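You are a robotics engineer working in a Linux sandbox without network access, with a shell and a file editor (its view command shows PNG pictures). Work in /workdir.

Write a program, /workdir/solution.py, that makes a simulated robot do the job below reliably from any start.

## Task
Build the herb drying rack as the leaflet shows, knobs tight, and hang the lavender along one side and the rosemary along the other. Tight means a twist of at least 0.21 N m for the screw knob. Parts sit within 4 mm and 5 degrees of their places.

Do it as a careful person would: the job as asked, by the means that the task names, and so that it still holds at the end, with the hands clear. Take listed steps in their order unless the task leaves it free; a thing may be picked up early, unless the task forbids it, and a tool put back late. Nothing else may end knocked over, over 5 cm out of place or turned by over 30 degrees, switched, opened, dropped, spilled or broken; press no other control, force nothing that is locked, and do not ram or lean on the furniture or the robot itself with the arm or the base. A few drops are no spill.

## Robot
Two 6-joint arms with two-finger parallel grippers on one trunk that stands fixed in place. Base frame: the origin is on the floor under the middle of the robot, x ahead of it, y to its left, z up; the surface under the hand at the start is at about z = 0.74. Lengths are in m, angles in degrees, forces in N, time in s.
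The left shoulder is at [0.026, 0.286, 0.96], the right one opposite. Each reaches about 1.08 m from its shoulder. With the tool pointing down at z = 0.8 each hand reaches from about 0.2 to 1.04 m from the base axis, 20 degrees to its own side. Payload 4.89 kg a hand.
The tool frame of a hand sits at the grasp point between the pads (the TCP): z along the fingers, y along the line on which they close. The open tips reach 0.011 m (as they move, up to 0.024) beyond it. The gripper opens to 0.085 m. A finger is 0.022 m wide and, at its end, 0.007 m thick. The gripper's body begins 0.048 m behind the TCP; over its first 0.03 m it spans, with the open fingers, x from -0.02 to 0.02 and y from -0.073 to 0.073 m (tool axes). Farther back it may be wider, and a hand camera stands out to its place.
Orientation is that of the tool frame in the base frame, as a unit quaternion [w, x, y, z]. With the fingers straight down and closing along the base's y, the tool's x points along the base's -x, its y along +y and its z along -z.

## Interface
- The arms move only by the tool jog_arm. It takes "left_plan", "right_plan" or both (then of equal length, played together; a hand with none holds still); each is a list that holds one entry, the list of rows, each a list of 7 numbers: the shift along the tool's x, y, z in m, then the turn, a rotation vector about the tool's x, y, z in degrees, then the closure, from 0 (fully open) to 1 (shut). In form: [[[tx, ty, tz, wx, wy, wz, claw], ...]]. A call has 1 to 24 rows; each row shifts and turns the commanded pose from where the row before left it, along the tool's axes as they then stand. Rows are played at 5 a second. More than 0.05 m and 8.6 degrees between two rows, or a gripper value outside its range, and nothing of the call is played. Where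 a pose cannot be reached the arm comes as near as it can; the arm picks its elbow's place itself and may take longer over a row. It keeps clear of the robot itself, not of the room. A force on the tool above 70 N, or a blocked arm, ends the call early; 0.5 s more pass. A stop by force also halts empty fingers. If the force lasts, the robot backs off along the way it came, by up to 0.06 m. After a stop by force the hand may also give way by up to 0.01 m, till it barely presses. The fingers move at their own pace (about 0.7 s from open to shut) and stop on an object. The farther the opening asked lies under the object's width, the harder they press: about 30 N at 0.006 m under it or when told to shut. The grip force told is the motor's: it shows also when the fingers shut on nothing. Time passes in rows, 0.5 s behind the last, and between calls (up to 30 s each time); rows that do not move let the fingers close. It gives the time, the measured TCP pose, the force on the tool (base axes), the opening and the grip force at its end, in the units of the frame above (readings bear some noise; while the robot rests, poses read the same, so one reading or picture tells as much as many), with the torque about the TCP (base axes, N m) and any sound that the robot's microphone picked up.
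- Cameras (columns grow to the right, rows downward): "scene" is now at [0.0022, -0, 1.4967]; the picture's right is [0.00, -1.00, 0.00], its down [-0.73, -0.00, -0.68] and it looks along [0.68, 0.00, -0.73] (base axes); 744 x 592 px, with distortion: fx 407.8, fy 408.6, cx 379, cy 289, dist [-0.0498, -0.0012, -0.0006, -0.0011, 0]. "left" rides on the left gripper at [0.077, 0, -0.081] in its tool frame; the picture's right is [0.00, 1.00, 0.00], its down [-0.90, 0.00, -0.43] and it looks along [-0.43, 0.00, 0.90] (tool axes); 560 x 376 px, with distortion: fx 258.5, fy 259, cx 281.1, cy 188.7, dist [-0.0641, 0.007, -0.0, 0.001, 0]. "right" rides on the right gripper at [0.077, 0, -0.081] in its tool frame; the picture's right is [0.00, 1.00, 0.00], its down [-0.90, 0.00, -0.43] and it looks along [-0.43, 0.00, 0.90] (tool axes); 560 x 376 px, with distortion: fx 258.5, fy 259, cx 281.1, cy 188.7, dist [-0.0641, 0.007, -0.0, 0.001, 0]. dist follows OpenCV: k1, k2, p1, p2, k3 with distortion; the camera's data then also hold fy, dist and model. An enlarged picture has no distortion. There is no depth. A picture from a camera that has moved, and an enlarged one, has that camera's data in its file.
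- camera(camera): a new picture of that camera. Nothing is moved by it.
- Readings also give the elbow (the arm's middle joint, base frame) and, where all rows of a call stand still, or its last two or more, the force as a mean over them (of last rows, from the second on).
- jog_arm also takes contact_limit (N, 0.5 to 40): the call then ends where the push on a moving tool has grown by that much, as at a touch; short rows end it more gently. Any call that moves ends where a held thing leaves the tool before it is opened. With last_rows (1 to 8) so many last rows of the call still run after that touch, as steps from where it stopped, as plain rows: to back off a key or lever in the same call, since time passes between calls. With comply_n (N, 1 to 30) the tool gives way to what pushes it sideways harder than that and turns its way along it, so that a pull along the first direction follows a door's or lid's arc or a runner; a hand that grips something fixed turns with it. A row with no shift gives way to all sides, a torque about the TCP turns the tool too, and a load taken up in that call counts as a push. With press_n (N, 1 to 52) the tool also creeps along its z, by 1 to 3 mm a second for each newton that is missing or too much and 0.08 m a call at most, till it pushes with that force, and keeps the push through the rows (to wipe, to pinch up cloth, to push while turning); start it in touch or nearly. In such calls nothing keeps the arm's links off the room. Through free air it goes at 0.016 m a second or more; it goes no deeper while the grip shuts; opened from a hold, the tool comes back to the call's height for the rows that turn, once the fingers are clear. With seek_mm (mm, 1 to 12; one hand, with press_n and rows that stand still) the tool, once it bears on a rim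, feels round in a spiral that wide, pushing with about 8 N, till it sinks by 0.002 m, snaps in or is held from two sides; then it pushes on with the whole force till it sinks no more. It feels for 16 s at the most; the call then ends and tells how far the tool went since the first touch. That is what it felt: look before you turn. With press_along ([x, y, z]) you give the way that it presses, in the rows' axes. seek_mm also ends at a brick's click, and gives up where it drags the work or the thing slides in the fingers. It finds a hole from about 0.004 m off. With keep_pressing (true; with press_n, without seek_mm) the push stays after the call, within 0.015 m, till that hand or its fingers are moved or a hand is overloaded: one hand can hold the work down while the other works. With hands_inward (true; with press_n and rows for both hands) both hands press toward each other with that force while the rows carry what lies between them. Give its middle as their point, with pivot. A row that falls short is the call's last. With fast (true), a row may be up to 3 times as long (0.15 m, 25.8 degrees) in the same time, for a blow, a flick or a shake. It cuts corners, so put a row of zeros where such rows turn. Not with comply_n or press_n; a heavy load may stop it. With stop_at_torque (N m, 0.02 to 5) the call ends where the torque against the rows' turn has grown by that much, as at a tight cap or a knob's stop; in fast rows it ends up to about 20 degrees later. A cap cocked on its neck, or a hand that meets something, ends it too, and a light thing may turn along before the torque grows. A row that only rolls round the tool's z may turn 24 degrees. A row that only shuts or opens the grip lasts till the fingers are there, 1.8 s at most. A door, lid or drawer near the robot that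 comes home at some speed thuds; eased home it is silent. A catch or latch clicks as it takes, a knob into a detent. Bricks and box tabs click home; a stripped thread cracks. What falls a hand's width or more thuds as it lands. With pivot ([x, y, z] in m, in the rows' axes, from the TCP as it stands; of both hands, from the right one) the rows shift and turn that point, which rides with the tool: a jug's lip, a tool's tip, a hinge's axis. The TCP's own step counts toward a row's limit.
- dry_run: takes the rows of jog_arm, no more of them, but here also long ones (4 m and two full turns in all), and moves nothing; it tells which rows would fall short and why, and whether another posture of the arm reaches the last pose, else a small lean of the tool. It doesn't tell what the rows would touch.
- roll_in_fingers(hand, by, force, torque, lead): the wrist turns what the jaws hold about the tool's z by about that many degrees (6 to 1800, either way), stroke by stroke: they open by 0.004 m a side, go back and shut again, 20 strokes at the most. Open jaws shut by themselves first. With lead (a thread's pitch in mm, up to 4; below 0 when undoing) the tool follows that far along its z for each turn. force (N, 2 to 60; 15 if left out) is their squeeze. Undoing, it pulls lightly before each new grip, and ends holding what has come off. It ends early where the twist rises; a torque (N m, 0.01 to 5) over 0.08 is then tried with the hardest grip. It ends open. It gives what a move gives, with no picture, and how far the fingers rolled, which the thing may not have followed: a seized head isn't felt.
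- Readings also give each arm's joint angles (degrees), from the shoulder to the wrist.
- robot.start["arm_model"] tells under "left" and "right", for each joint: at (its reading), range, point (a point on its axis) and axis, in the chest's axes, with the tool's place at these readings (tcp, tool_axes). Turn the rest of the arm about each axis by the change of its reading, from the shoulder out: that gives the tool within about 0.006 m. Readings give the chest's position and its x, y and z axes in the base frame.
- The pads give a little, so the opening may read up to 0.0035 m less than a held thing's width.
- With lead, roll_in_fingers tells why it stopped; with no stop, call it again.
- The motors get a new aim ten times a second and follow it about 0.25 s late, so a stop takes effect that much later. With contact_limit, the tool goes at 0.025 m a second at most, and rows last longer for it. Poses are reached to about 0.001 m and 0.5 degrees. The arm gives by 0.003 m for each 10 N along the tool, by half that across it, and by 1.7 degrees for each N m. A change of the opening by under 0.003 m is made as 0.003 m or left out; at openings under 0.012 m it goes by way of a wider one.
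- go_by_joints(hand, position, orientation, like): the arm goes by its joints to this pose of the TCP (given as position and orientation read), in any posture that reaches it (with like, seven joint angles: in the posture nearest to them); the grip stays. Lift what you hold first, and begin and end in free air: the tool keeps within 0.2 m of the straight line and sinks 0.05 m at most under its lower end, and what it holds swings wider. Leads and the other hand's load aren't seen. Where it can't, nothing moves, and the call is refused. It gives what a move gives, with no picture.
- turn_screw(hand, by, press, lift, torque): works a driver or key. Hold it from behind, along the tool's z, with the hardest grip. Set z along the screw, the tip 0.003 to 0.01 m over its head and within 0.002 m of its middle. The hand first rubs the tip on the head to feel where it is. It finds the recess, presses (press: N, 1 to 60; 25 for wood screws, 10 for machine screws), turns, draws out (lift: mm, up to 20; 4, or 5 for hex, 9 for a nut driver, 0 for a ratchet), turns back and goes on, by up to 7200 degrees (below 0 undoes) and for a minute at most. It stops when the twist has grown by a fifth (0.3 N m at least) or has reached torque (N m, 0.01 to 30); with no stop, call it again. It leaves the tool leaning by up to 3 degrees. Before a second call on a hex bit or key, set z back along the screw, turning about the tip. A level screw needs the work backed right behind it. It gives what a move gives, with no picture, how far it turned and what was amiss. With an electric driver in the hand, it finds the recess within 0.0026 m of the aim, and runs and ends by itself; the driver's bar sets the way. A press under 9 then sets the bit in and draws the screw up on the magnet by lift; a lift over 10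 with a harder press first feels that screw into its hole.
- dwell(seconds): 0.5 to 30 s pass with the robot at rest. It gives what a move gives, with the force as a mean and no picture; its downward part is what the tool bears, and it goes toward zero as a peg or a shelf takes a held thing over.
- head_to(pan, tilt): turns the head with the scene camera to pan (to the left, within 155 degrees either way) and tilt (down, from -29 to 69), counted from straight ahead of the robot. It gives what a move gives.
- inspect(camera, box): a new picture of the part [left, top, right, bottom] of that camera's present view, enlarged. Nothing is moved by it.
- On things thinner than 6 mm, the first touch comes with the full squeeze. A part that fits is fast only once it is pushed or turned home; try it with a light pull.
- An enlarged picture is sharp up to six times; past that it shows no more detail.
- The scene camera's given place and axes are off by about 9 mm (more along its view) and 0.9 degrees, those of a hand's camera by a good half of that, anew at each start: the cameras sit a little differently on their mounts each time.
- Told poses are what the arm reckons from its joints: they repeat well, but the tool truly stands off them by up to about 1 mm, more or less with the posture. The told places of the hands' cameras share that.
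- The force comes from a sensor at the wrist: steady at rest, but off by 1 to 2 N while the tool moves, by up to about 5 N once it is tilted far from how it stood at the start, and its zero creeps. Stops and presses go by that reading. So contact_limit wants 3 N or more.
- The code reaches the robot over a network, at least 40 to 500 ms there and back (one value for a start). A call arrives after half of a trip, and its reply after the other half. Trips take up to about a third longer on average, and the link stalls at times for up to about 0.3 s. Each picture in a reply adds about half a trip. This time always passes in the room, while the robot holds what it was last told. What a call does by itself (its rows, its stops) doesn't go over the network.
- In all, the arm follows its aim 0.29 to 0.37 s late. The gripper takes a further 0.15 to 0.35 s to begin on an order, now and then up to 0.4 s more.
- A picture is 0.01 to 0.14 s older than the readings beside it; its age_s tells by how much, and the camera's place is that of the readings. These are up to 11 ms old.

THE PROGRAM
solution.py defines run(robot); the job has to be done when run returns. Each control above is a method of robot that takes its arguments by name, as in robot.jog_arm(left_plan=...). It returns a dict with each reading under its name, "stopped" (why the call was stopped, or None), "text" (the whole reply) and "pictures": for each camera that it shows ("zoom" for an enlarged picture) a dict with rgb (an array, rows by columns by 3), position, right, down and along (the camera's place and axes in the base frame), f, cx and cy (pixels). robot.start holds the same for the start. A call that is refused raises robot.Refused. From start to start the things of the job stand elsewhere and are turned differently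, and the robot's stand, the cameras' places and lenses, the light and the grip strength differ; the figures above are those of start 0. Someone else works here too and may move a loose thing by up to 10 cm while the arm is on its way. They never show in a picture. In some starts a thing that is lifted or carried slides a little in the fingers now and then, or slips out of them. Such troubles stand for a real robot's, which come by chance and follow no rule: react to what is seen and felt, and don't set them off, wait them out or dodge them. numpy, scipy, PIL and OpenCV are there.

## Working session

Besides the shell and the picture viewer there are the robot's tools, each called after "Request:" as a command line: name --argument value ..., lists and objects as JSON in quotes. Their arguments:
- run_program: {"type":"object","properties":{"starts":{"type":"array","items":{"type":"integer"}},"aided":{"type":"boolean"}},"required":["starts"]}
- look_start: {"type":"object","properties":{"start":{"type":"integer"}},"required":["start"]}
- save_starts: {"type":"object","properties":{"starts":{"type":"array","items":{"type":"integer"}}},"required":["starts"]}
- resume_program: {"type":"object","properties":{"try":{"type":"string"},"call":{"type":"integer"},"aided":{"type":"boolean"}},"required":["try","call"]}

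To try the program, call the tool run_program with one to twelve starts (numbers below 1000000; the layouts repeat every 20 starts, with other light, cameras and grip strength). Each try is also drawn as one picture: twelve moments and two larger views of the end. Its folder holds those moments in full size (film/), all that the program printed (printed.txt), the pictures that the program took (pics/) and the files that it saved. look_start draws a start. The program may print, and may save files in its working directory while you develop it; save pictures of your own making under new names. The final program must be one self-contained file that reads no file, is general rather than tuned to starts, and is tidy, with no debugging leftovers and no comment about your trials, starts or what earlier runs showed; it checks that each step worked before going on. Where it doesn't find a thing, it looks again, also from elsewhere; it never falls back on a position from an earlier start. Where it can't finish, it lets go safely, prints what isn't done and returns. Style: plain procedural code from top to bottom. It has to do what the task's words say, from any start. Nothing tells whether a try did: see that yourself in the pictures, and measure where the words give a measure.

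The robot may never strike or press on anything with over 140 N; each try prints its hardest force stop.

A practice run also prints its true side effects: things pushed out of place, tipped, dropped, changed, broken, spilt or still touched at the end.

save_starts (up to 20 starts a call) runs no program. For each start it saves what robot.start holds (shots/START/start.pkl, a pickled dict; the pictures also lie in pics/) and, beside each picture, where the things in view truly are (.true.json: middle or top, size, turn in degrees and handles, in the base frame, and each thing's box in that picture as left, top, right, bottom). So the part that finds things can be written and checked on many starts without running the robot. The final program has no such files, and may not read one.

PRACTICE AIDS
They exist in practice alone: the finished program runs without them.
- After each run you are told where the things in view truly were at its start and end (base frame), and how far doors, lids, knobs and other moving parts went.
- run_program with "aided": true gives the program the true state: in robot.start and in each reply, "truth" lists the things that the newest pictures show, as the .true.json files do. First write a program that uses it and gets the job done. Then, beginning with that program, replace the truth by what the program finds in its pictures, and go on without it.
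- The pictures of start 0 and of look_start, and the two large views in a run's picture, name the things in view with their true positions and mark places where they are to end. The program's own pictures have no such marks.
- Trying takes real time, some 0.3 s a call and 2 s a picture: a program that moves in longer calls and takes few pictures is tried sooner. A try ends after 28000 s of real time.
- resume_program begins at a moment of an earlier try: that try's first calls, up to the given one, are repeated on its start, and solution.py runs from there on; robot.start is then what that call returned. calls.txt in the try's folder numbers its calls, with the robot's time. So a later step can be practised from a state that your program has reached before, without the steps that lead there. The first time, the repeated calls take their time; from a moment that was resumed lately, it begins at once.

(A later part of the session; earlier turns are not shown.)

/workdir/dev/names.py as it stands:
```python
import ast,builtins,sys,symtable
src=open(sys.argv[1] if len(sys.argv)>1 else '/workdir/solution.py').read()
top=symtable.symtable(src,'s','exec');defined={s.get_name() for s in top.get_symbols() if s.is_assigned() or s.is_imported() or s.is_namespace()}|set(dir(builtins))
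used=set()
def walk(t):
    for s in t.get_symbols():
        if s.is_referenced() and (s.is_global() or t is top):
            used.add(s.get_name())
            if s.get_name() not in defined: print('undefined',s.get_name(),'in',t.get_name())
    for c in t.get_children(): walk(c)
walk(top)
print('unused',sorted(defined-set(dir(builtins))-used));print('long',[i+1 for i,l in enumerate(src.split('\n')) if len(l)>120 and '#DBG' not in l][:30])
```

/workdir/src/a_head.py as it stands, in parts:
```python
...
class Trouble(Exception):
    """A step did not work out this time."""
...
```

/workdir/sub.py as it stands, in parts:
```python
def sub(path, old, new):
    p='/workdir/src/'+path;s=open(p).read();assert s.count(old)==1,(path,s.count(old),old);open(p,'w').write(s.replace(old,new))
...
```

```bash
cd /workdir; sed -n 1,330p src/e_steps.py
```

```text
def outline_of(kind):
    return {"base": base_outline, "dish": dish_outline, "post": post_outline, "rail": rail_outline,
            "knob": knob_outline}.get(kind, bunch_outline)


def resting(kind, x, y, yaw, floor):
    """The pose of a part that rests on a support at the height floor."""
    if kind in HERBS:
        return np.array([x, y, floor + COLLAR_RADIUS]), turn([0, 0, yaw]) @ turn([0, -93, 0])
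    middle, half = EXTENTS[kind]
    return flat(x, y, floor + half[2] - middle[2], fold(yaw, 180, -30))


def worth(kind, score, x, y, yaw):
    """A find's score; more for a part of the rack on the tray, and none off the stretch from the table's front to
    the leaflet."""
    pose, half = S["tray"]
    place = within(pose, [x, y, 0])
    on_tray = kind in WIDTHS and kind not in HERBS and (np.abs(place) < half)[:2].all()
    return score * (1 + on_tray) * (-half[0] - 0.06 < place[0] < half[0] + LEAFLET_BEHIND_TRAY)


def spot(pic, kind, low, high, floor, least=0.0):
    """The rough poses of the parts of a kind that the picture shows, the likeliest first."""
    found = search(pic, kind, low, high, floor)
    if kind == "dish":
        found += [(score / 2, *rest) for score, *rest in search(pic, "dish on grey", low, high, floor)
                  if all(gap(rest, other[1:]) > 0.04 for other in found)]
    found = sorted((entry for entry in found if worth(kind, *entry)), key=lambda entry: -worth(kind, *entry))
    log("spot", kind, [np.round(f, 3).tolist() for f in found[:6]])  #DBG
    return [resting(kind, *entry[1:], floor) for entry in found if entry[0] > least]


def survey():
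    """A picture of the whole table from the scene camera."""
    park(*HANDS)
    return look("scene", corners((0.7, 0.05, S["table"]), (0.27, 0.6, 0)))


def find_tray(pic):
    """The pose and the half sizes of the blue tray of parts; its x points away from the robot."""
    grid = plan_grid(TABLE_LOW, TABLE_HIGH)
    blue = cv2.morphologyEx(np.uint8(plan_view(pic, "blue", grid, S["table"]) > 0.6), cv2.MORPH_OPEN, np.ones((2, 2)))
    shapes = cv2.findContours(cv2.dilate(blue, np.ones((7, 7))), cv2.RETR_EXTERNAL, cv2.CHAIN_APPROX_SIMPLE)[0]
    if not shapes or max(map(cv2.contourArea, shapes)) * CELL ** 2 < 0.03:
        raise Trouble("the tray of parts is not in sight")
    box = cv2.boxPoints(cv2.minAreaRect(max(shapes, key=cv2.contourArea)))[:, ::-1] * CELL + grid[0, 0]
    pose = flat(*box.mean(0), 0, fold(np.degrees(np.arctan2(*(box[1] - box[0])[::-1])), 90))
    return pose, np.abs(within(pose, np.c_[box, np.zeros(4)])).max(0) - 3 * CELL


def support_under(kind):
    return S["table"] + TRAY_FLOOR * (kind != "base")


def note_parts(pic, kinds):
    for kind in kinds:
        S["seen"][kind] = spot(pic, kind, TABLE_LOW, TABLE_HIGH, support_under(kind))[:6]


def viewpoint(target, yaw, height, back):
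    """A tool pose at a height over the target, and back from it so that the camera comes more nearly over it."""
    axes = down(yaw)
    return target - back * axes[:, 0] + height * UP, axes


def look_from_above(view, height, points=None):
    """A picture by the left hand from this view.  From afar the hand comes at the height over the table."""
    near = gap(tool("left")[0], view[0]) < 0.07
    travel("left", view, min(height, view[0][2] - S["table"]) if near else max(height, 0.27))
    return look("left", points)


def grasp_yaw(kind, part):
    if kind in HERBS:
        return np.degrees(np.arctan2(part[1][1, 2], part[1][0, 2]))
    return fold(yaw_of(part[1]), 90) if kind == "post" else fold(yaw_of(part[1]), 180, -30)


def measure(pic, kind, rough):
    """The exact pose of a resting part from its rough one, or None where its edges are not there.

    The part may also lie on another one, and so be nearer to the camera.
    """
    sight = (rough[0] - pic["pose"][0]) / (rough[0] - pic["pose"][0])[2]
    starts = [(rough[0] + level * sight, rough[1]) for level in (0, 0.012, 0.026)]
    tilt = 1.5 if kind in ("dish", "rail") else 0.3
    spreads = [0.005, 0.005, 0.002, tilt, tilt, 0.01 if kind == "knob" else 3]
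    if kind in HERBS:
        spreads = [0.002, 0.003, 0.004, 3, 1, 0.01]
    elif kind == "post":
        starts = around(rough, [0], [0], [0], [0], [0], (0, 15, -15, 30, -30, 45))
    elif kind == "base":
        starts = around(rough, (0, -0.008, 0.008), [0])
    part, support = fit_part([pic], outline_of(kind), starts, spreads)
    return part if support > (0.62 if kind in ("base", "post") else 0.72) else None


def look_closely(hand, kind, guess):
    """Goes over a guessed pose and follows the part there till it is in plain view.  Gives its pose, or None."""
    height, back = {"base": (0.23, 0.0), "dish": (0.08, 0.04), "post": (0.07, 0.03), "rail": (0.13, 0.02),
                    "knob": (0.06, 0.05)}.get(kind, (0.1, 0.0))
    for _ in range(3):
        yaw = grasp_yaw(kind, guess)
        view = leaned(hand, viewpoint(guess[0], yaw, height, back))
        while clearance(view, opening(hand)) < 0.012:
            view = leaned(hand, raised(view, 0.02))
        for other in HANDS:
            if other != hand and gap(tool(other)[0], view[0]) < 0.2:
                park(other)
        travel(hand, view, 0.27 if gap(tool(hand)[0], guess[0]) > 0.08 or clearance(tool(hand), OPEN) < 0.06 else 0)
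        pic = S["view"] = look(hand)
        roughs = spot(pic, kind, guess[0] - 0.13, guess[0] + 0.13, support_under(kind), LEAST_SCORES[kind])[:5]
        roughs.sort(key=lambda rough: gap(rough[0], guess[0]))
        part = next(filter(None, (measure(pic, kind, rough) for rough in roughs)), None)
        if part is None:
            return None
        if gap(part[0], guess[0]) < 0.02 and (kind == "knob" or abs(fold(grasp_yaw(kind, part) - yaw, 360)) < 20):
            break
        guess = part
    return part


def locate(hand, kind):
    """Finds a loose part: where one was seen, else by a new look over the table, else by flying over it."""
    for stage in range(6):
        if stage == 1:
            note_parts(survey(), [kind])
        elif stage > 1:
            flyer, across = (("left", 0.3), ("left", 0.55), ("right", -0.2), ("right", -0.5))[stage - 2]
            park(*(other for other in HANDS if other != flyer))
            place = np.array([S["tray"][0][0][0] + 0.04, across, S["table"] + 0.33])
            travel(flyer, (place, down(-90 if flyer == "left" else 90)), 0.3)
            note_parts(look(flyer), [kind])
            if flyer != hand:
                park(flyer)
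        for _ in range(min(3, len(S["seen"][kind]))):
            guess = S["seen"][kind].pop(0)
            part = gap(guess[0], SHOULDERS[hand]) < 0.96 and look_closely(hand, kind, guess)
            if part:
                S["seen"][kind] = [part] + [other for other in S["seen"][kind] if gap(other[0], part[0]) > 0.025]
                return part
    raise Missing(f"no loose {kind} can be found within reach")


# ------------------------------------------------------------------------------------------------------- getting ready

def begin(robot):
    lens = robot.start["pictures"]
    S.clear()
    S.update(robot=robot, reply=robot.start, lens=lens, scene=pose_of(lens["scene"]), table=TABLE, base=None,
             aim={}, claw={}, held={}, seen={}, placed={},
             bias={hand: (np.zeros(3), np.eye(3)) for hand in HANDS},
             error={camera: np.zeros(6) for camera in lens},
             grey={camera: grey_point(lens[camera]) for camera in lens})
    for hand in HANDS:
        S["aim"][hand] = tool(hand)
        set_opening(hand, 0.04)


def calibrate_on_pads(hand):
    """Finds how the hand's camera sits on its mount from its view of the finger pads.  Gives that picture."""
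    for _ in range(3):
        outline = at(tool(hand), pad_outline(opening(hand)))
        pic = look(hand, outline.reshape(-1, 1, 3) + corners((0, 0, 0), 0.006))
        outline, fits = at(pic["tool"], pad_outline(pic["opening"])), []
        for start in np.c_[np.mgrid[-1:2, -1:2, -1:2].reshape(3, -1).T * [0.005, 0.005, 0.007], np.zeros((27, 3))]:
            change, support, merit = fit_edges([pic], lambda v: [(outline, nudged(pic["told"], start + v))],
                                               [0.002, 0.002, 0.003, 0.4, 0.4, 0.4], past_fingers=False)
            fits.append((merit, support, start + change))
        _, support, error = max(fits, key=lambda fit: fit[0])
        log("pads", hand, round(support, 2), (error * [1e3, 1e3, 1e3, 1, 1, 1]).round(2))  #DBG
        if support > 0.8:
            S["error"][hand] = error
            return pic
        move(hand, (S["aim"][hand][0], turn([0, 0, -40]) @ S["aim"][hand][1]))
    raise Trouble(f"the {hand} camera does not show the finger pads clearly")


def calibrate_on_base(pads, base):
    """Refines the left camera's error and the base's pose from two opposite views.  Sets the table's height."""
    views = []
    for yaw in (55, -95):
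        travel("left", viewpoint(base[0], yaw, 0.23, 0.0), 0.26)
        views.append(look("left", at(base, corners((0, 0, 0), (0.18, 0.085, 0)))))
    S["error"]["left"], S["base"] = agree_on(pads, views, flat(*base[0], yaw_of(base[1])))
    S["table"] = S["base"][0][2] - BASE_SIZE[2]


def agree_on(pads, views, base):
    """The camera's error and the base's pose with which the picture of the pads and the views of the base agree."""
    pics, spreads = [pads] + views, np.array(MOUNT_SPREADS + [0.004, 0.004, 0.004, 1])
    outlines = [pad_outline(pads["opening"])] + [base_outline(within(base, view["pose"][0])) for view in views]
    alone = [pads["tool"]] + [fit_part([view], base_outline, around(base, (0, -0.004, 0.004), [0]),
                                       [0.003, 0.003, 0.002, 0.3, 0.3, 1])[0] for view in views]
    targets = [project(pic, at(pose, outline), nudged(pic["told"], S["error"]["left"]))
               for pic, pose, outline in zip(pics, alone, outlines)]

    def moved(v):
        return nudged(base, np.r_[v[6:9], 0, 0, v[9]])

    def model(v):
        return [(at(pads["tool"] if pic is pads else moved(v), outline), nudged(pic["told"], v[:6]))
                for pic, outline in zip(pics, outlines)]

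    def misses(shares):
        return np.concatenate([0.5 * (project(pic, *shape) - target).ravel()
                               for pic, shape, target in zip(pics, model(shares * spreads), targets)] + [shares])

    first = least_squares(misses, np.zeros(10)).x * spreads
    change, support, _ = fit_edges(pics, lambda v: model(first + v), spreads / 4, past_fingers=False)
    log("cal", ((first + change)[:6] * [1e3, 1e3, 1e3, 1, 1, 1]).round(2), round(support, 2), (1e3 * moved(first + change)[0]).round(1))  #DBG
    if support < 0.7:
        raise Trouble("the views of the base do not agree")
    return (first + change)[:6], moved(first + change)


def get_ready():
    """Looks the table over, calibrates the cameras and notes where the parts are."""
    pic = survey()
    S["tray"] = find_tray(pic)
    note_parts(pic, ["base"])
    calibrate_on_pads("right")
    pads = calibrate_on_pads("left")
    rough = list(S["seen"]["base"])
    calibrate_on_base(pads, locate("left", "base"))
    if rough and gap(rough[0][0], S["base"][0]) < 0.06:
        shift = S["base"][0] - rough[0][0]
        S["error"]["scene"][:3] += shift @ pic["pose"][1]
        pic["pose"] = pic["pose"][0] + shift, pic["pose"][1]
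        S["tray"] = find_tray(pic)
    note_parts(pic, WIDTHS)


def farthest_reach(base):
    """How far from the left shoulder the work on a rack with this base goes."""
    places = at(base, [(s * x, t * y, 0) for s in (-1, 1) for t in (-1, 1) for x, y in ((SOCKET_AT, 0), (0.08, 0.05))])
    return max(gap(place, SHOULDERS["left"]) for place in places)


def room_around(base):
    """The least distances from the base to the tray of parts, to the herbs' tray and to the trays' front."""
    tray, half = S["tray"]
    rim = at(base, frame((0, 0, 0), BASE_SIZE[0] / 2, BASE_SIZE[1] / 2, 30, 12, 0)[:, 0])
    herbs = [at(bunch, -z * UP) for kind in HERBS for bunch in S["seen"][kind][:4] for z in (0, 0.07, BUNCH_LENGTH)]
    on_tray = within(tray, rim)[:, :2]
    return np.array([(np.abs(on_tray) - half[:2]).max(1).min(),
                     min([np.linalg.norm(rim[:, :2] - herb[:2], axis=1).min() - 0.045 for herb in herbs], default=1.0),
                     on_tray[:, 0].min() + half[0]])


def bring_base_near():
    """Where the rack would stand beyond the left arm's reach, pulls the base nearer by the rib between its recesses."""
    def moved(change):
        return base[0] + [change[0], change[1], 0], turn([0, 0, change[2]]) @ base[1]

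    def cost(change):
        return np.hypot(*change[:2]) + abs(change[2]) / 300 + 5 * max(0, farthest_reach(moved(change)) - RACK_REACH + 0.02)

    base = S["base"]
    least = np.minimum(room_around(base) - 0.001, [0.025, 0.015, 0.0])
    changes = np.mgrid[-0.2:0.001:0.01, -0.04:0.2:0.01, -20:21:10].reshape(3, -1).T
    change = next(change for change in sorted(changes, key=cost)
                  if all((room_around(moved(share * change)) > least).all() for share in (0.5, 1)))
    log("shift", change, farthest_reach(base), farthest_reach(moved(change)), room_around(base), room_around(moved(change)))  #DBG
    if farthest_reach(base) < max(RACK_REACH, farthest_reach(moved(change)) + 0.005):
        return
    rib = base[0] + (tip_reach(0.02) - RECESS_DEPTH) * UP, down(fold(yaw_of(base[1]) + 90, 180))
    travel("left", raised(rib, 0.012), 0.26, width=0.02)
    feel("left", raised(rib, -0.004), step=0.003)
    if abs(tool("left")[0][2] - rib[0][2]) < 0.0035:
        move("left", raised(tool("left"), 0.0012))
        if 0.004 < grip("left", 0) < 0.012:
            hold = chain(inverse(S["aim"]["left"]), base)
            feel("left", chain(moved(change), inverse(hold)), limit=18)
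            base = chain(tool("left"), hold)
        grip("left", 0.025)
    S["seen"]["base"] = [flat(*base[0], yaw_of(base[1]))]
    find_base()


def find_base():
    """Finds the base anew.  What is mounted on it has gone along with it."""
    S["seen"]["base"].append(S["base"])
    old, found = S["base"], locate("left", "base")
    S["base"] = flat(*found[0][:2], old[0][2], fold(yaw_of(found[1]), 180, yaw_of(old[1])))
    S["placed"] = {key: chain(S["base"], chain(inverse(old), part)) for key, part in S["placed"].items()}


# ------------------------------------------------------------------------------------------------ taking and holding

def holding(hand):
    """Whether the hand still has what it took."""
    return hand in S["held"] and opening(hand) > S["held"][hand]["least"]


def close_on(hand, kind, part, grasp, margin, outline):
    """Takes a part by a grasp that is given in the part's frame; herbs only gently.

    The part is measured once more on the way in.  With the view before, that gives its place in all directions.
    """
    width, asked = WIDTHS[kind], GENTLE_GRIP * (kind in HERBS)
    lead = 0.045 if kind == "post" else 0.028
    before = drawn_back(chain(part, grasp), lead)
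    travel(hand, before, S["aim"][hand][0][2] - S["table"], width=width + 2 * margin)
    size = 0.012 + np.minimum(EXTENTS[kind][1], [1, 1, 0.03])
    pics = [S["view"], look(hand, at(part, corners((0, 0, -0.01), size)))]
    tilt = 1.5 if outline is bunch_outline else 0.3 if kind in LONG else 0.01
    spreads = [0.003, 0.003, 0.001 if outline is collar_outline else 0.003, tilt, tilt, 2 if kind in LONG else 0.01]
    part, support = fit_part(pics, outline, [part], spreads)
    if support < 0.55:
        raise Trouble(f"the {kind} is no longer where it was seen")
    grasp = chain(part, grasp)
    if feel(hand, drawn_back(grasp, lead - 0.005), grasp):
        if np.linalg.norm(tool(hand)[0] - grasp[0]) > 0.004:
            move(hand, before)
            raise Trouble(f"the fingers met something on their way to the {kind}")
    least = width - (0.0033 if kind in HERBS else 0.0045)
    if not least < grip(hand, asked) < width + 0.003:
        grip(hand, width + 2 * margin)
        move(hand, before)
        raise Trouble(f"the fingers did not shut on the {kind}")
    place, axes = chain(inverse(tool(hand)), part)
    inside = place * [1, 0, 1], axes
    S["held"][hand] = {"kind": kind, "pose": inside, "taken": inside, "least": least, "from": part}
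    S["seen"][kind] = [other for other in S["seen"][kind] if np.linalg.norm(other[0] - part[0]) > 0.025]


def let_go(hand, margin=0.005):
```

```bash
cd /workdir; sed -n '331,$p' src/e_steps.py; cat src/z_debug.py; cat mk.sh
```

```text
    grip(hand, WIDTHS[S["held"].pop(hand)["kind"]] + 2 * margin)


def take_from_above(kind, part, attempt=0):
    """The left hand takes a part that stands upright.  Later attempts vary the grasp."""
    vary = (0, 1, -1)[attempt % 3]
    yaw = vary * 60 if kind == "knob" else grasp_yaw(kind, part) if kind in LONG else yaw_of(part[1])
    grasp = np.array([0.02 * vary * (kind in ("dish", "rail")), 0, tip_reach(WIDTHS[kind]) - DEPTHS[kind]]), down(0)
    spins = {"knob": (0, 45, -45, 90, -90, 135, -135, 180), "post": (0, -90, 90, 180)}.get(kind, (0, 180))
    choices = [flat(*part[0], yaw + spin) for spin in (spins[:1] if kind in HERBS else spins)]
    rooms = [min(clearance(chain(choice, grasp), WIDTHS[kind] + 0.01), 0.002) for choice in choices]
    if max(rooms) < -0.004 and kind not in HERBS:
        raise Trouble(f"there is no room for the hand around the {kind}")
    outline = collar_outline if kind in HERBS else outline_of(kind)
    close_on("left", kind, choices[np.argmax(rooms)], grasp, 0.009 if kind == "post" else 0.0045, outline)


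def shift_dish(dish, way):
    """Pushes a dish a little sideways from inside, to make room for the fingers beside it."""
    inside = chain(flat(*dish[0], grasp_yaw("dish", dish)), ((tip_reach(0.02) - 0.009) * UP, down(0)))
    travel("left", raised(inside, 0.02), 0.06, width=0.02)
    if not feel("left", inside):
        feel("left", (at(inside, (0, 0.025 * way, 0)), inside[1]), limit=5.0)
    move("left", raised(tool("left"), 0.03))


def take_bunch(kind):
    """The right hand lifts a bunch by the lower end of its collar and holds it out; the left takes the upper end."""
    lower_end = np.array([tip_reach(WIDTHS[kind]) - 0.0072, 0, -0.023]), np.array([[0, 0, -1], [0, -1, 0], [-1, 0, 0]])
    close_on("right", kind, locate("right", kind), lower_end, 0.006, bunch_outline)
    tray, half = S["tray"]
    place = np.array([tray[0][0] - half[0] + 0.12, -0.2, S["table"] + 0.28])
    move("right", leaned("right", raised(S["aim"]["right"], 0.07)))
    travel("right", (place, turn([45, 0, 0]) @ down(90)), 0.2)
    if not holding("right"):
        raise Trouble(f"the {kind} slipped out of the fingers")
    bunch = held_part("right")[0], turn([-45, 0, 0])
    travel("left", chain(bunch, viewpoint(0 * UP, 0, 0.045, 0.065)), 0.33, width=0.04)
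    S["view"] = look("left", at(bunch, corners((0, 0, 0), 0.028)))
    starts = around(bunch, [0], (0, -0.006, 0.006), [-0.0015])
    bunch, support = fit_part([S["view"]], collar_outline, starts, [0.002, 0.003, 0.0005, 0.01, 0.01, 0.01])
    if support < 0.55:
        raise Trouble(f"the {kind} is not as it should be in the right hand")
    close_on("left", kind, bunch, ((tip_reach(WIDTHS[kind]) - DEPTHS[kind]) * UP, down(0)), 0.006, collar_outline)
    inside = S["held"]["left"]["pose"][0], down(0)
    S["held"]["left"].update(pose=inside, taken=inside)
    let_go("right", 0.006)
    move("right", drawn_back(S["aim"]["right"], 0.12))


def holder_of(goal, hand="left"):
    """The pose of the tool that puts its part at the goal."""
    return chain(goal, inverse(S["held"][hand]["pose"]))


def held_part(hand="left"):
    return chain(tool(hand), S["held"][hand]["pose"])


def carry(goal, height):
    check_grip()
    travel("left", holder_of(goal), height)
    check_grip()


def check_grip():
    if not holding("left"):
        raise Trouble("the part slipped out of the fingers")


def check_hold(pic):
    """Measures how the part now sits in the left hand, where it may have slid or swung, and what it hides."""
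    held = S["held"]["left"]
    kind, was = held["kind"], chain(pic["tool"], held["taken"])
    outline = held_post_outline if kind == "post" else outline_of(kind)
    swings, shift, swing = ((0, 6, -6), 0.001, 1.5) if kind in LONG else ([0], 0.0005, 0.01)
    starts = around(was, [0], [0], np.arange(0, -DEPTHS[kind], -0.004), [0], swings)
    part, support = fit_part([pic], outline, starts, [shift, 0.0004, 0.0015, 0.3, swing, 0.3])
    box = corners(*EXTENTS[kind])
    if support > 0.55:
        slight = kind == "dish" and np.abs(at(part, box) - at(was, box)).max() < 0.0022
        held["pose"] = held["taken"] if slight else chain(inverse(pic["tool"]), part)
    part = chain(pic["tool"], held["pose"])
    pic["held"] = covered(pic, [at(part, outline(within(part, pic["pose"][0]))[:, 0])])


def check_base(pic):
    """The base's pose, measured past the held part."""
    base, support = fit_part([pic], base_outline, [S["base"]], lying(0.003, 0.5))
    if support < 0.6:
        raise Trouble("the base is not where it was")
    return base


def set_down(goal, above):
    """Lowers the held part to above its goal, lines it up, and goes on till it touches.  Gives how high it then is."""
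    pose, foot = holder_of(goal), -POST_LENGTH * UP * (S["held"]["left"]["kind"] == "post")
    if not feel("left", raised(pose, above)):
        for _ in range(4):
            move("left", raised(pose, above))
            miss = (at(goal, foot) - at(held_part(), foot)) * [1, 1, 0]
            log("miss", (1e3 * miss).round(1))  #DBG
            if np.linalg.norm(miss) < 0.0006:
                break
            pose = pose[0] + 0.6 * miss, pose[1]
        feel("left", raised(S["aim"]["left"], -above + 1.5 * NOT_BORNE), limit=3.0)
    check_grip()
    log("set_down", (1e3 * (at(held_part(), foot) - at(goal, foot))).round(1))  #DBG
    return tool("left")[0][2] - pose[0][2]


def insert(seat, shown, rim, entered, look_from):
    """Lowers the held part into its seat.  Where it lands on the rim instead, lifts it, looks again and tries anew.

    seat(picture) gives the goal; shown are the points to look at; rim, entered and look_from are heights over the goal.
    """
    kind = S["held"]["left"]["kind"]
    for x, y in ((0, 0), (0, 0), (1, 0), (-1, 0), (0, 1), (0, -1)):
        whole = at(chain(tool("left"), S["held"]["left"]["taken"]), 1.1 * corners(*EXTENTS[kind]))
        pic = look("left", None if shown is None else np.r_[shown, whole])
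        check_hold(pic)
        goal = seat(pic)
        height = set_down((at(goal, (0.0012 * x, 0.0012 * y, 0)), goal[1]), rim + 0.005)
        if NOT_BORNE < height < entered:
            return goal
        move("left", raised(S["aim"]["left"], look_from - height))
    raise Trouble(f"the {kind} does not go into its seat")


def put_back(hand):
    """Puts what the hand holds where it was taken from, or else where the first dish was."""
    held, place = S["held"][hand], S["held"][hand]["from"]
    if hand == "left" and held["kind"] in ("post", *HERBS):
        place = flat(*S["spare"] + UP * (POST_LENGTH if held["kind"] == "post" else BUNCH_LENGTH), 0)
    source = holder_of(place, hand)
    travel(hand, raised(source, 0.03), 0.41 if hand == "left" else 0.28)
    feel(hand, raised(source, -0.003))
    let_go(hand)
    move(hand, leaned(hand, raised(S["aim"][hand], 0.06)))
    S["seen"][held["kind"]].insert(0, place)


# ---------------------------------------------------------------------------------------------------------- the steps
# For each kind of part, one function puts it in its place, and one looks at that place from above.  The latter gives
# the pose at which the part is seen, the support of that fit, and the pose that it should have.

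def recess(base, side):
    return flat(*at(base, (side * RECESS_AT, 0, DISH_SIZE[2] - RECESS_DEPTH)), fold(yaw_of(base[1]), 180, -30))


def set_dish(side):
    carry(raised(recess(S["base"], side), 0.035), 0.26)
    insert(lambda pic: recess(check_base(pic), side), None, RECESS_DEPTH, 0.0027, 0.035)
    let_go("left")


def inspect_dish(side):
    goal = recess(S["base"], side)
    S["view"] = look_from_above(viewpoint(goal[0], yaw_of(goal[1]), 0.1, 0.02), 0.26)
    return *fit_part([S["view"]], dish_outline, [goal], [0.003, 0.003, 0.002, 2, 2, 2]), goal


def socket(base, side):
    return flat(*at(base, (side * SOCKET_AT, 0, POST_LENGTH - SOCKET_DEPTH)), fold(yaw_of(base[1]), 90))


def set_post(side):
    start, goal = S["aim"]["left"], socket(S["base"], side)
    others = [pose for (kind, _), pose in S["placed"].items() if kind == "post"] or S["seen"]["post"][:1]
    in_the_way = any(gap(place, other[0]) < 0.05 for place in np.linspace(start[0], goal[0], 30) for other in others)
    move("left", leaned("left", raised(start, 0.04)))
    carry(raised(goal, SOCKET_DEPTH + 0.018), 0.41 if in_the_way else 0.27)
    insert(lambda pic: socket(check_base(pic), side), at(goal, corners((0, 0, -0.06), (0.02, 0.02, 0.125))),
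           SOCKET_DEPTH - 0.0007, 0.012, SOCKET_DEPTH + 0.018)
    let_go("left", 0.009)


def inspect_post(side):
    goal = socket(S["base"], side)
    S["view"] = look_from_above(viewpoint(goal[0], yaw_of(goal[1]), 0.07, 0.02), 0.26,
                                at(goal, corners((0, 0, -0.03), (0.02, 0.02, 0.06))))
    return *fit_part([S["view"]], post_outline, [goal], [0.003, 0.003, 0.001, 0.5, 0.5, 2]), goal


def on_studs():
    tips = [at(S["placed"]["post", side], STUD_LENGTH * UP) for side in (-1, 1)]
    yaw = fold(np.degrees(np.arctan2(*(tips[1] - tips[0])[1::-1])), 180, -30)
    return flat(*np.mean(tips, 0) + (RAIL_SIZE[2] - STUD_LENGTH) * UP, yaw)


def set_rail(_):
    carry(raised(on_studs(), 0.045), 0.29)
    insert(lambda pic: on_studs(), None, STUD_LENGTH, 0.007, 0.045)
    let_go("left")


def inspect_rail(_):
    goal = S["placed"].get(("rail", 0)) or on_studs()
    S["view"] = look_from_above(viewpoint(goal[0], fold(yaw_of(goal[1]) + 90, 180), 0.1, 0.0), 0.29)
    starts = around(goal, [0], (0, -0.006, 0.006))
    return *fit_part([S["view"]], rail_outline, starts, [0.003, 0.003, 0.002, 1, 1, 2]), goal


def on_rail(side):
    return flat(*at(S["placed"]["rail", 0], (side * SOCKET_AT, 0, KNOB_HEIGHT)), 0)


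def set_knob(side):
    def on_stud(pic):
        rail, support = fit_part([pic], rail_end_outline(side), [S["placed"]["rail", 0]], lying(0.003, 1))
        if support < 0.4:
            raise Trouble("the rail is not where it was")
        post = flat(*at(rail, (side * SOCKET_AT, 0, -RAIL_SIZE[2])), 0)
        stud, support = fit_part([pic], stud_outline, [post], [0.0007, 0.0007, 0.0001, 0.01, 0.01, 0.01])
        return raised(stud if support > 0.6 else post, RAIL_SIZE[2] + KNOB_HEIGHT)

    goal = on_rail(side)
    if np.linalg.norm(held_part()[0] - goal[0]) > 0.009:
        carry(raised(goal, 0.04), 0.29)
        insert(on_stud, at(goal, corners((0, 0, 0.005), (0.03, 0.035, 0.04))), STUD_LENGTH - RAIL_SIZE[2] + 0.0005,
               0.009, 0.04)
    if not tighten():
        raise Trouble("the knob did not get tight")


def tighten():
    """Rolls the knob in the left hand till it is tight, then rises and unwinds the wrist.  Tells whether it is."""
    S["held"].pop("left")
    wound = S["reply"]["left_joint angles"][-1]
    for _ in range(5):
        S["reply"] = S["robot"].roll_in_fingers(hand="left", by=1800, lead=1.0, torque=KNOB_TORQUE)
        log_move("left", "roll")  #DBG
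        if S["reply"]["stopped"]:
            break
    tight = "torque asked" in (S["reply"]["stopped"] or "")
    S["aim"]["left"] = tool("left")
    set_opening("left", 0.045)
    unwind = (S["reply"]["left_joint angles"][-1] - wound) / 15
    play({"left": [[0, 0, -0.015, 0, 0, 0]] * 2 + [[0, 0, 0, 0, 0, unwind]] * 15 + [[0.0] * 6]})
    return tight


def inspect_knob(side):
    """Also measures the rail anew, which has play till the knobs are tight."""
    rail, support, _ = inspect_rail(0)
    if support > 0.5:
        S["placed"]["rail", 0] = rail
    log("rail on base", (1e3 * within(S["base"], rail[0])).round(1), round(fold(yaw_of(rail[1]) - yaw_of(S["base"][1]), 180), 2))  #DBG
    goal = on_rail(side)
    S["view"] = look_from_above(viewpoint(goal[0], 0, 0.04, 0.0), 0.26, at(goal, corners((0, 0, 0), 0.025)))
    starts = around(goal, [0], [0], (0, 0.005, 0.01))
    return *fit_part([S["view"]], knob_outline, starts, [0.0015, 0.0015, 0.002, 0.01, 0.01, 0.01]), goal


def pocket(rail, which):
    side, slot = which
    place = at(rail, (side * slot, side * POCKET_AT, COLLAR_LENGTH - POCKET_DEPTH))
    return flat(*place, fold(yaw_of(rail[1]) + 90, 180))


def hang(which):
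    """Brings the bunch's neck into the slot from the side and lowers the collar into the pocket."""
    def look_at_slot():
        pic = look("left", at(held_part(), corners((0, 0, -0.01), (0.04, 0.05, 0.015))))
        check_hold(pic)
        seen, support = fit_part([pic], rail_outline, [rail], lying(0.0015, 0.2))
        return pocket(seen if support > 0.45 else rail, which)

    def beside(distance):
        return goal[0] + distance * which[0] * rail[1][:, 1] + 0.0095 * UP, goal[1]

    rail = S["placed"]["rail", 0]
    goal, blocked = pocket(rail, which), False
    if np.linalg.norm(held_part()[0] - goal[0]) < 0.015:
        move("left", holder_of(at_height(held_part(), beside(0)[0][2])))
    else:
        carry(beside(0.04), 0.395 if gap(tool("left")[0], goal[0]) > 0.05 else 0)
        goal = look_at_slot()
        move("left", holder_of(beside(0.026)))
        blocked = feel("left", holder_of(beside(0)), limit=3.0)
    check_grip()
    if blocked or set_down(look_at_slot(), 0.007) < NOT_BORNE:
        move("left", holder_of(beside(0.04)))
        raise Trouble("the bunch does not go into its slot")
    let_go("left", 0.004)


def inspect_bunch(which):
    goal = pocket(S["placed"]["rail", 0], which)
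    set_opening("left", 0.04)
    pics = [look_from_above(viewpoint(goal[0], yaw_of(goal[1]), 0.05, back), 0.26,
                            at(goal, corners((0, 0, -0.005), (0.025, 0.025, 0.01)))) for back in (0.0, 0.06)]
    S["view"] = pics[-1]
    starts = around(goal, (0, -0.006, 0.006, -0.012, 0.012))
    return *fit_part(pics, collar_outline, starts, [0.002, 0.002, 0.002, 1, 1, 0.01]), goal


# For each kind: the two functions, and how far off its place and how much tilted the part may be seen.
STEPS = {"dish": (set_dish, inspect_dish, 0.003, 2.0), "post": (set_post, inspect_post, 0.006, 2.5),
         "rail": (set_rail, inspect_rail, 0.005, 2.0), "knob": (set_knob, inspect_knob, 0.004, 3.0),
         **{herb: (hang, inspect_bunch, 0.0028, 8.0) for herb in HERBS}}


# ------------------------------------------------------------------------------------------------------------- the job

def withdraw():
    """After something went wrong: notes where a part was lost, and has the right hand lay back what it holds."""
    for hand in HANDS:
        S["aim"][hand] = tool(hand)
        if hand in S["held"] and not holding(hand):
            kind, lost = S["held"][hand]["kind"], held_part(hand)
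            S["seen"][kind].insert(0, resting(kind, *lost[0][:2], yaw_of(lost[1]) + 180, support_under(kind)))
            let_go(hand)
    if "right" in S["held"]:
        if "left" not in S["held"] and np.linalg.norm(tool("left")[0] - tool("right")[0]) < 0.2:
            move("left", drawn_back(S["aim"]["left"], 0.1))
        put_back("right")


def fetch(kind, attempt):
    if kind in HERBS:
        return take_bunch(kind)
    part = locate("left", kind)
    if kind == "dish" and attempt in (3, 5, 7):
        shift_dish(part, 1 if attempt == 3 else -1)
        part = locate("left", kind)
    take_from_above(kind, part, attempt)
    S.setdefault("spare", np.r_[part[0][:2], support_under(kind)])


def install(kind, which):
    """Fetches a part, puts it in its place and looks at it there, with new attempts where something goes wrong."""
    put, inspect, far, tilted = STEPS[kind]
    looks = failures = 0
    for attempt in range(12):
        try:
            log("==", kind, which, attempt, S["reply"]["time"])  #DBG
            withdraw()
            if "left" in S["held"] and failures > 1:
                put_back("left")
                find_base()
            if "left" not in S["held"] and looks:
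                part, support, _ = inspect(which)
                looks = looks - 1 if support > 0.5 else 0
                if support > 0.5:
                    take_from_above(kind, part)
                failures = 0
            if "left" not in S["held"]:
                fetch(kind, attempt)
            looks, failures = 2, failures + 1
            put(which)
            part, support, goal = inspect(which)
            log("confirm", kind, which, (1e3 * within(goal, part[0])).round(1), turn_between(goal[1], part[1]).round(1), round(support, 2))  #DBG
            if support > 0.5 and np.linalg.norm(part[0] - goal[0]) < far and lean_of(part[1]) < tilted:
                S["placed"][kind, which] = part
                return
            S["seen"][kind].insert(0, resting(kind, *goal[0][:2], yaw_of(goal[1]), support_under(kind)))
            raise Trouble(f"the {kind} does not sit in its place")
        except Trouble as why:
            print(f"Trying again: {why}.")
            log("TROUBLE", why)  #DBG
    raise Missing(f"a {kind} could not be put in its place")


def repeat(step):
    for _ in range(3):
        try:
            return step()
        except Trouble as why:
            print(f"Trying again: {why}.")
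            log("TROUBLE", why)  #DBG
    raise Missing("the base could not be measured and brought within reach")


def build():
    repeat(get_ready)
    for _ in range(3):
        repeat(bring_base_near)
    save_state("ready")  #DBG
    ends = sorted((-1, 1), key=lambda side: -gap(at(S["base"], (side * SOCKET_AT, 0, 0)), SHOULDERS["left"]))
    for kind in ("dish", "post"):
        for side in ends:
            install(kind, side)
        save_state(kind)  #DBG
    install("rail", 0)
    save_state("rail")  #DBG
    for side in (-1, 1):
        install("knob", side)
    save_state("knobs")  #DBG
    hang_herbs()


def hang_herbs():
    rail = S["placed"]["rail", 0]
    far = max((-1, 1), key=lambda side: gap(at(rail, (0, side * 0.05, 0)), SHOULDERS["left"]))
    for kind, side in zip(HERBS, (far, -far)):
        for slot in SLOTS_AT:
            install(kind, (side, slot))


def finish():
    """Puts down what the hands still hold and takes them away."""
    for _ in range(3):
        try:
            withdraw()
            if "left" in S["held"]:
                put_back("left")
            return park(*HANDS)
        except (Trouble, S["robot"].Refused) as why:
            print(f"Trying again: {why}.")


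def run(robot):
    begin(robot)
    try:
        build()
        print("The rack is built and the herbs are hung.")
    except (Trouble, Missing, robot.Refused) as why:
        log("FAILED", why)  #DBG
        print(f"Not finished: {why}.")
    finish()

import pickle, os, time
LOG = open("log.txt", "w")
np.set_printoptions(suppress=True, linewidth=200)
def log(*a):
    print(*a, file=LOG, flush=True)
def log_move(hand, options):
    r = S["reply"]; p, R = tool(hand)
    extra = [l[:110] for l in r["text"].split("\n") if not l.startswith(("left_", "right_", "time", "chest", "head", "left joints", "right joints"))]
    log(f"  t={r['time']:.0f} {hand[0]} p={(p * 1e3).round(1)} z={np.degrees(R[:2, 2]).round(1)} yaw={yaw_of(R):.1f} F={r[hand + '_wrist_force']} T={np.round(r[hand + '_wrist_torque'], 2)} w={r[hand + '_grip_width'] * 1e3:.1f} g={r[hand + '_gripper_force']:.0f}", options or "", extra or "")
def log_pic(pic):
    S["n"] = S.get("n", 0) + 1; pic["n"] = S["n"]
    d = {k: v for k, v in pic.items() if k != "rgb"}
    d["png"] = cv2.imencode(".png", pic["rgb"])[1]; d["table"] = S.get("table")
    pickle.dump(d, open(f"p{S['n']:03d}.pkl", "wb")); log(f"pic {S['n']} {pic['camera']} f={pic['f']:.0f}")
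def log_fit(pics, uvs, good, seen):
    k = 0; out = []
    for pic, uv in zip(pics, uvs):
        out.append((pic["n"], uv[:, 0].astype(np.float32), good[k:k + len(uv)], seen[k:k + len(uv)])); k += len(uv)
    with open("fits.pkl", "ab") as f: pickle.dump(out, f)
def save_state(tag):
    pickle.dump({k: v for k, v in S.items() if k not in ("robot",)}, open(f"state_{tag}.pkl", "wb"))
    log(f"STATE {tag} t={S['reply']['time']}")

def log_truth(reply):
    old = S.get("truth") or []
    t = reply.get("truth") or []
    if isinstance(t, dict): t = t.get("things", [])
    S["truth"] = t
    with open("truth.pkl", "ab") as f: pickle.dump((S.get("n", 0) + 1, S["reply"]["time"], t), f)
KIND = {"base": "base", "dish": "dish", "post": "post", "held": "post", "stud": "post", "rail": "rail", "outline": "rail", "knob": "knob", "collar": "lavender", "bunch": "lavender", "lying": "post"}
def log_job(pics, outline, starts, spreads, part, support, merit):
    name = outline.__name__; kind = KIND[name.split("_")[0]]; extra = ""
    side = outline.__closure__[0].cell_contents if outline.__closure__ else None
    things = [t for t in S.get("truth") or [] if ("bunch" if kind == "lavender" else kind) in t["name"] and "centre" in t]
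    middle = at(part, EXTENTS[kind][0]); true = None
    if things:
        true = min(things, key=lambda t: np.linalg.norm(middle - t["centre"]))
        extra = f"err={(1e3 * (middle - true['centre'])).round(1)} tilt={true.get('tilt')}"
    with open("jobs.pkl", "ab") as f: pickle.dump(dict(pics=[p["n"] for p in pics], poses=[p["pose"] for p in pics], held=[p.get("held") is not None for p in pics], name=name, side=side, starts=starts, spreads=spreads, part=part, support=support, merit=merit, true=true, placed=dict(S["placed"]), kind=kind), f)
    log(f"FIT {[p['n'] for p in pics]} {name} sup={support:.2f} m={merit:.0f} at={(part[0] * 1e3).round(1)} yaw={yaw_of(part[1]):.1f} d={(1e3 * within(starts[0], part[0])).round(1)} {turn_between(starts[0][1], part[1]).round(1)} {extra}")
#!/bin/bash
# mk.sh [extra]: debug build
cd /workdir/src; cat a_head.py b_motion.py c_vision.py d_finding.py e_steps.py z_debug.py $1 > ../solution.py; python3 -m py_compile ../solution.py
```

```bash
cd /workdir; cat sub.py; python3 - <<'E'
from sub import *
sub('e_steps.py', '''    if support < 0.55:
        raise Trouble(f"the {kind} is no longer where it was seen")''', '''    if support < (0.45 if kind == "knob" else 0.55):
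        raise Trouble(f"the {kind} is no longer where it was seen")''')
E
./mk.sh; python3 dev/names.py; cp -r src /tmp/src_015; ls runs; df -h /workdir | tail -1
```

```text
def sub(path, old, new):
    p='/workdir/src/'+path;s=open(p).read();assert s.count(old)==1,(path,s.count(old),old);open(p,'w').write(s.replace(old,new))
def subdef(path, name, new):
    p='/workdir/src/'+path;s=open(p).read();i=s.index(f'\ndef {name}(')+1;j=s.find('\n\n\n',i);j=len(s) if j<0 else j
    open(p,'w').write(s[:i]+new.strip('\n')+s[j:] if new.strip() else s[:i]+s[j+3:])
unused ['hang', 'inspect_bunch', 'os', 'run', 'time']
long [258, 426, 985, 1486, 1487, 1508, 1512, 1517, 1518]
002_start0
003_start0
004_start0
004_start12
005_start0
005_start16
006_start0
006_start16
006_start3
007_start21
007_start26
007_start38
008_start26
008_start38
009_start16
009_start38
010_start21
010_start3
010_start38
011_start41
011_start42
011_start43
011_start44
011_start45
011_start46
011_start47
011_start48
014_start41
014_start42
014_start43
014_start44
014_start46
014_start47
014_start48
014_start49
014_start50
014_start51
014_start52
014_start53
/dev/vda        252G  3.4G   78G   5% /
```

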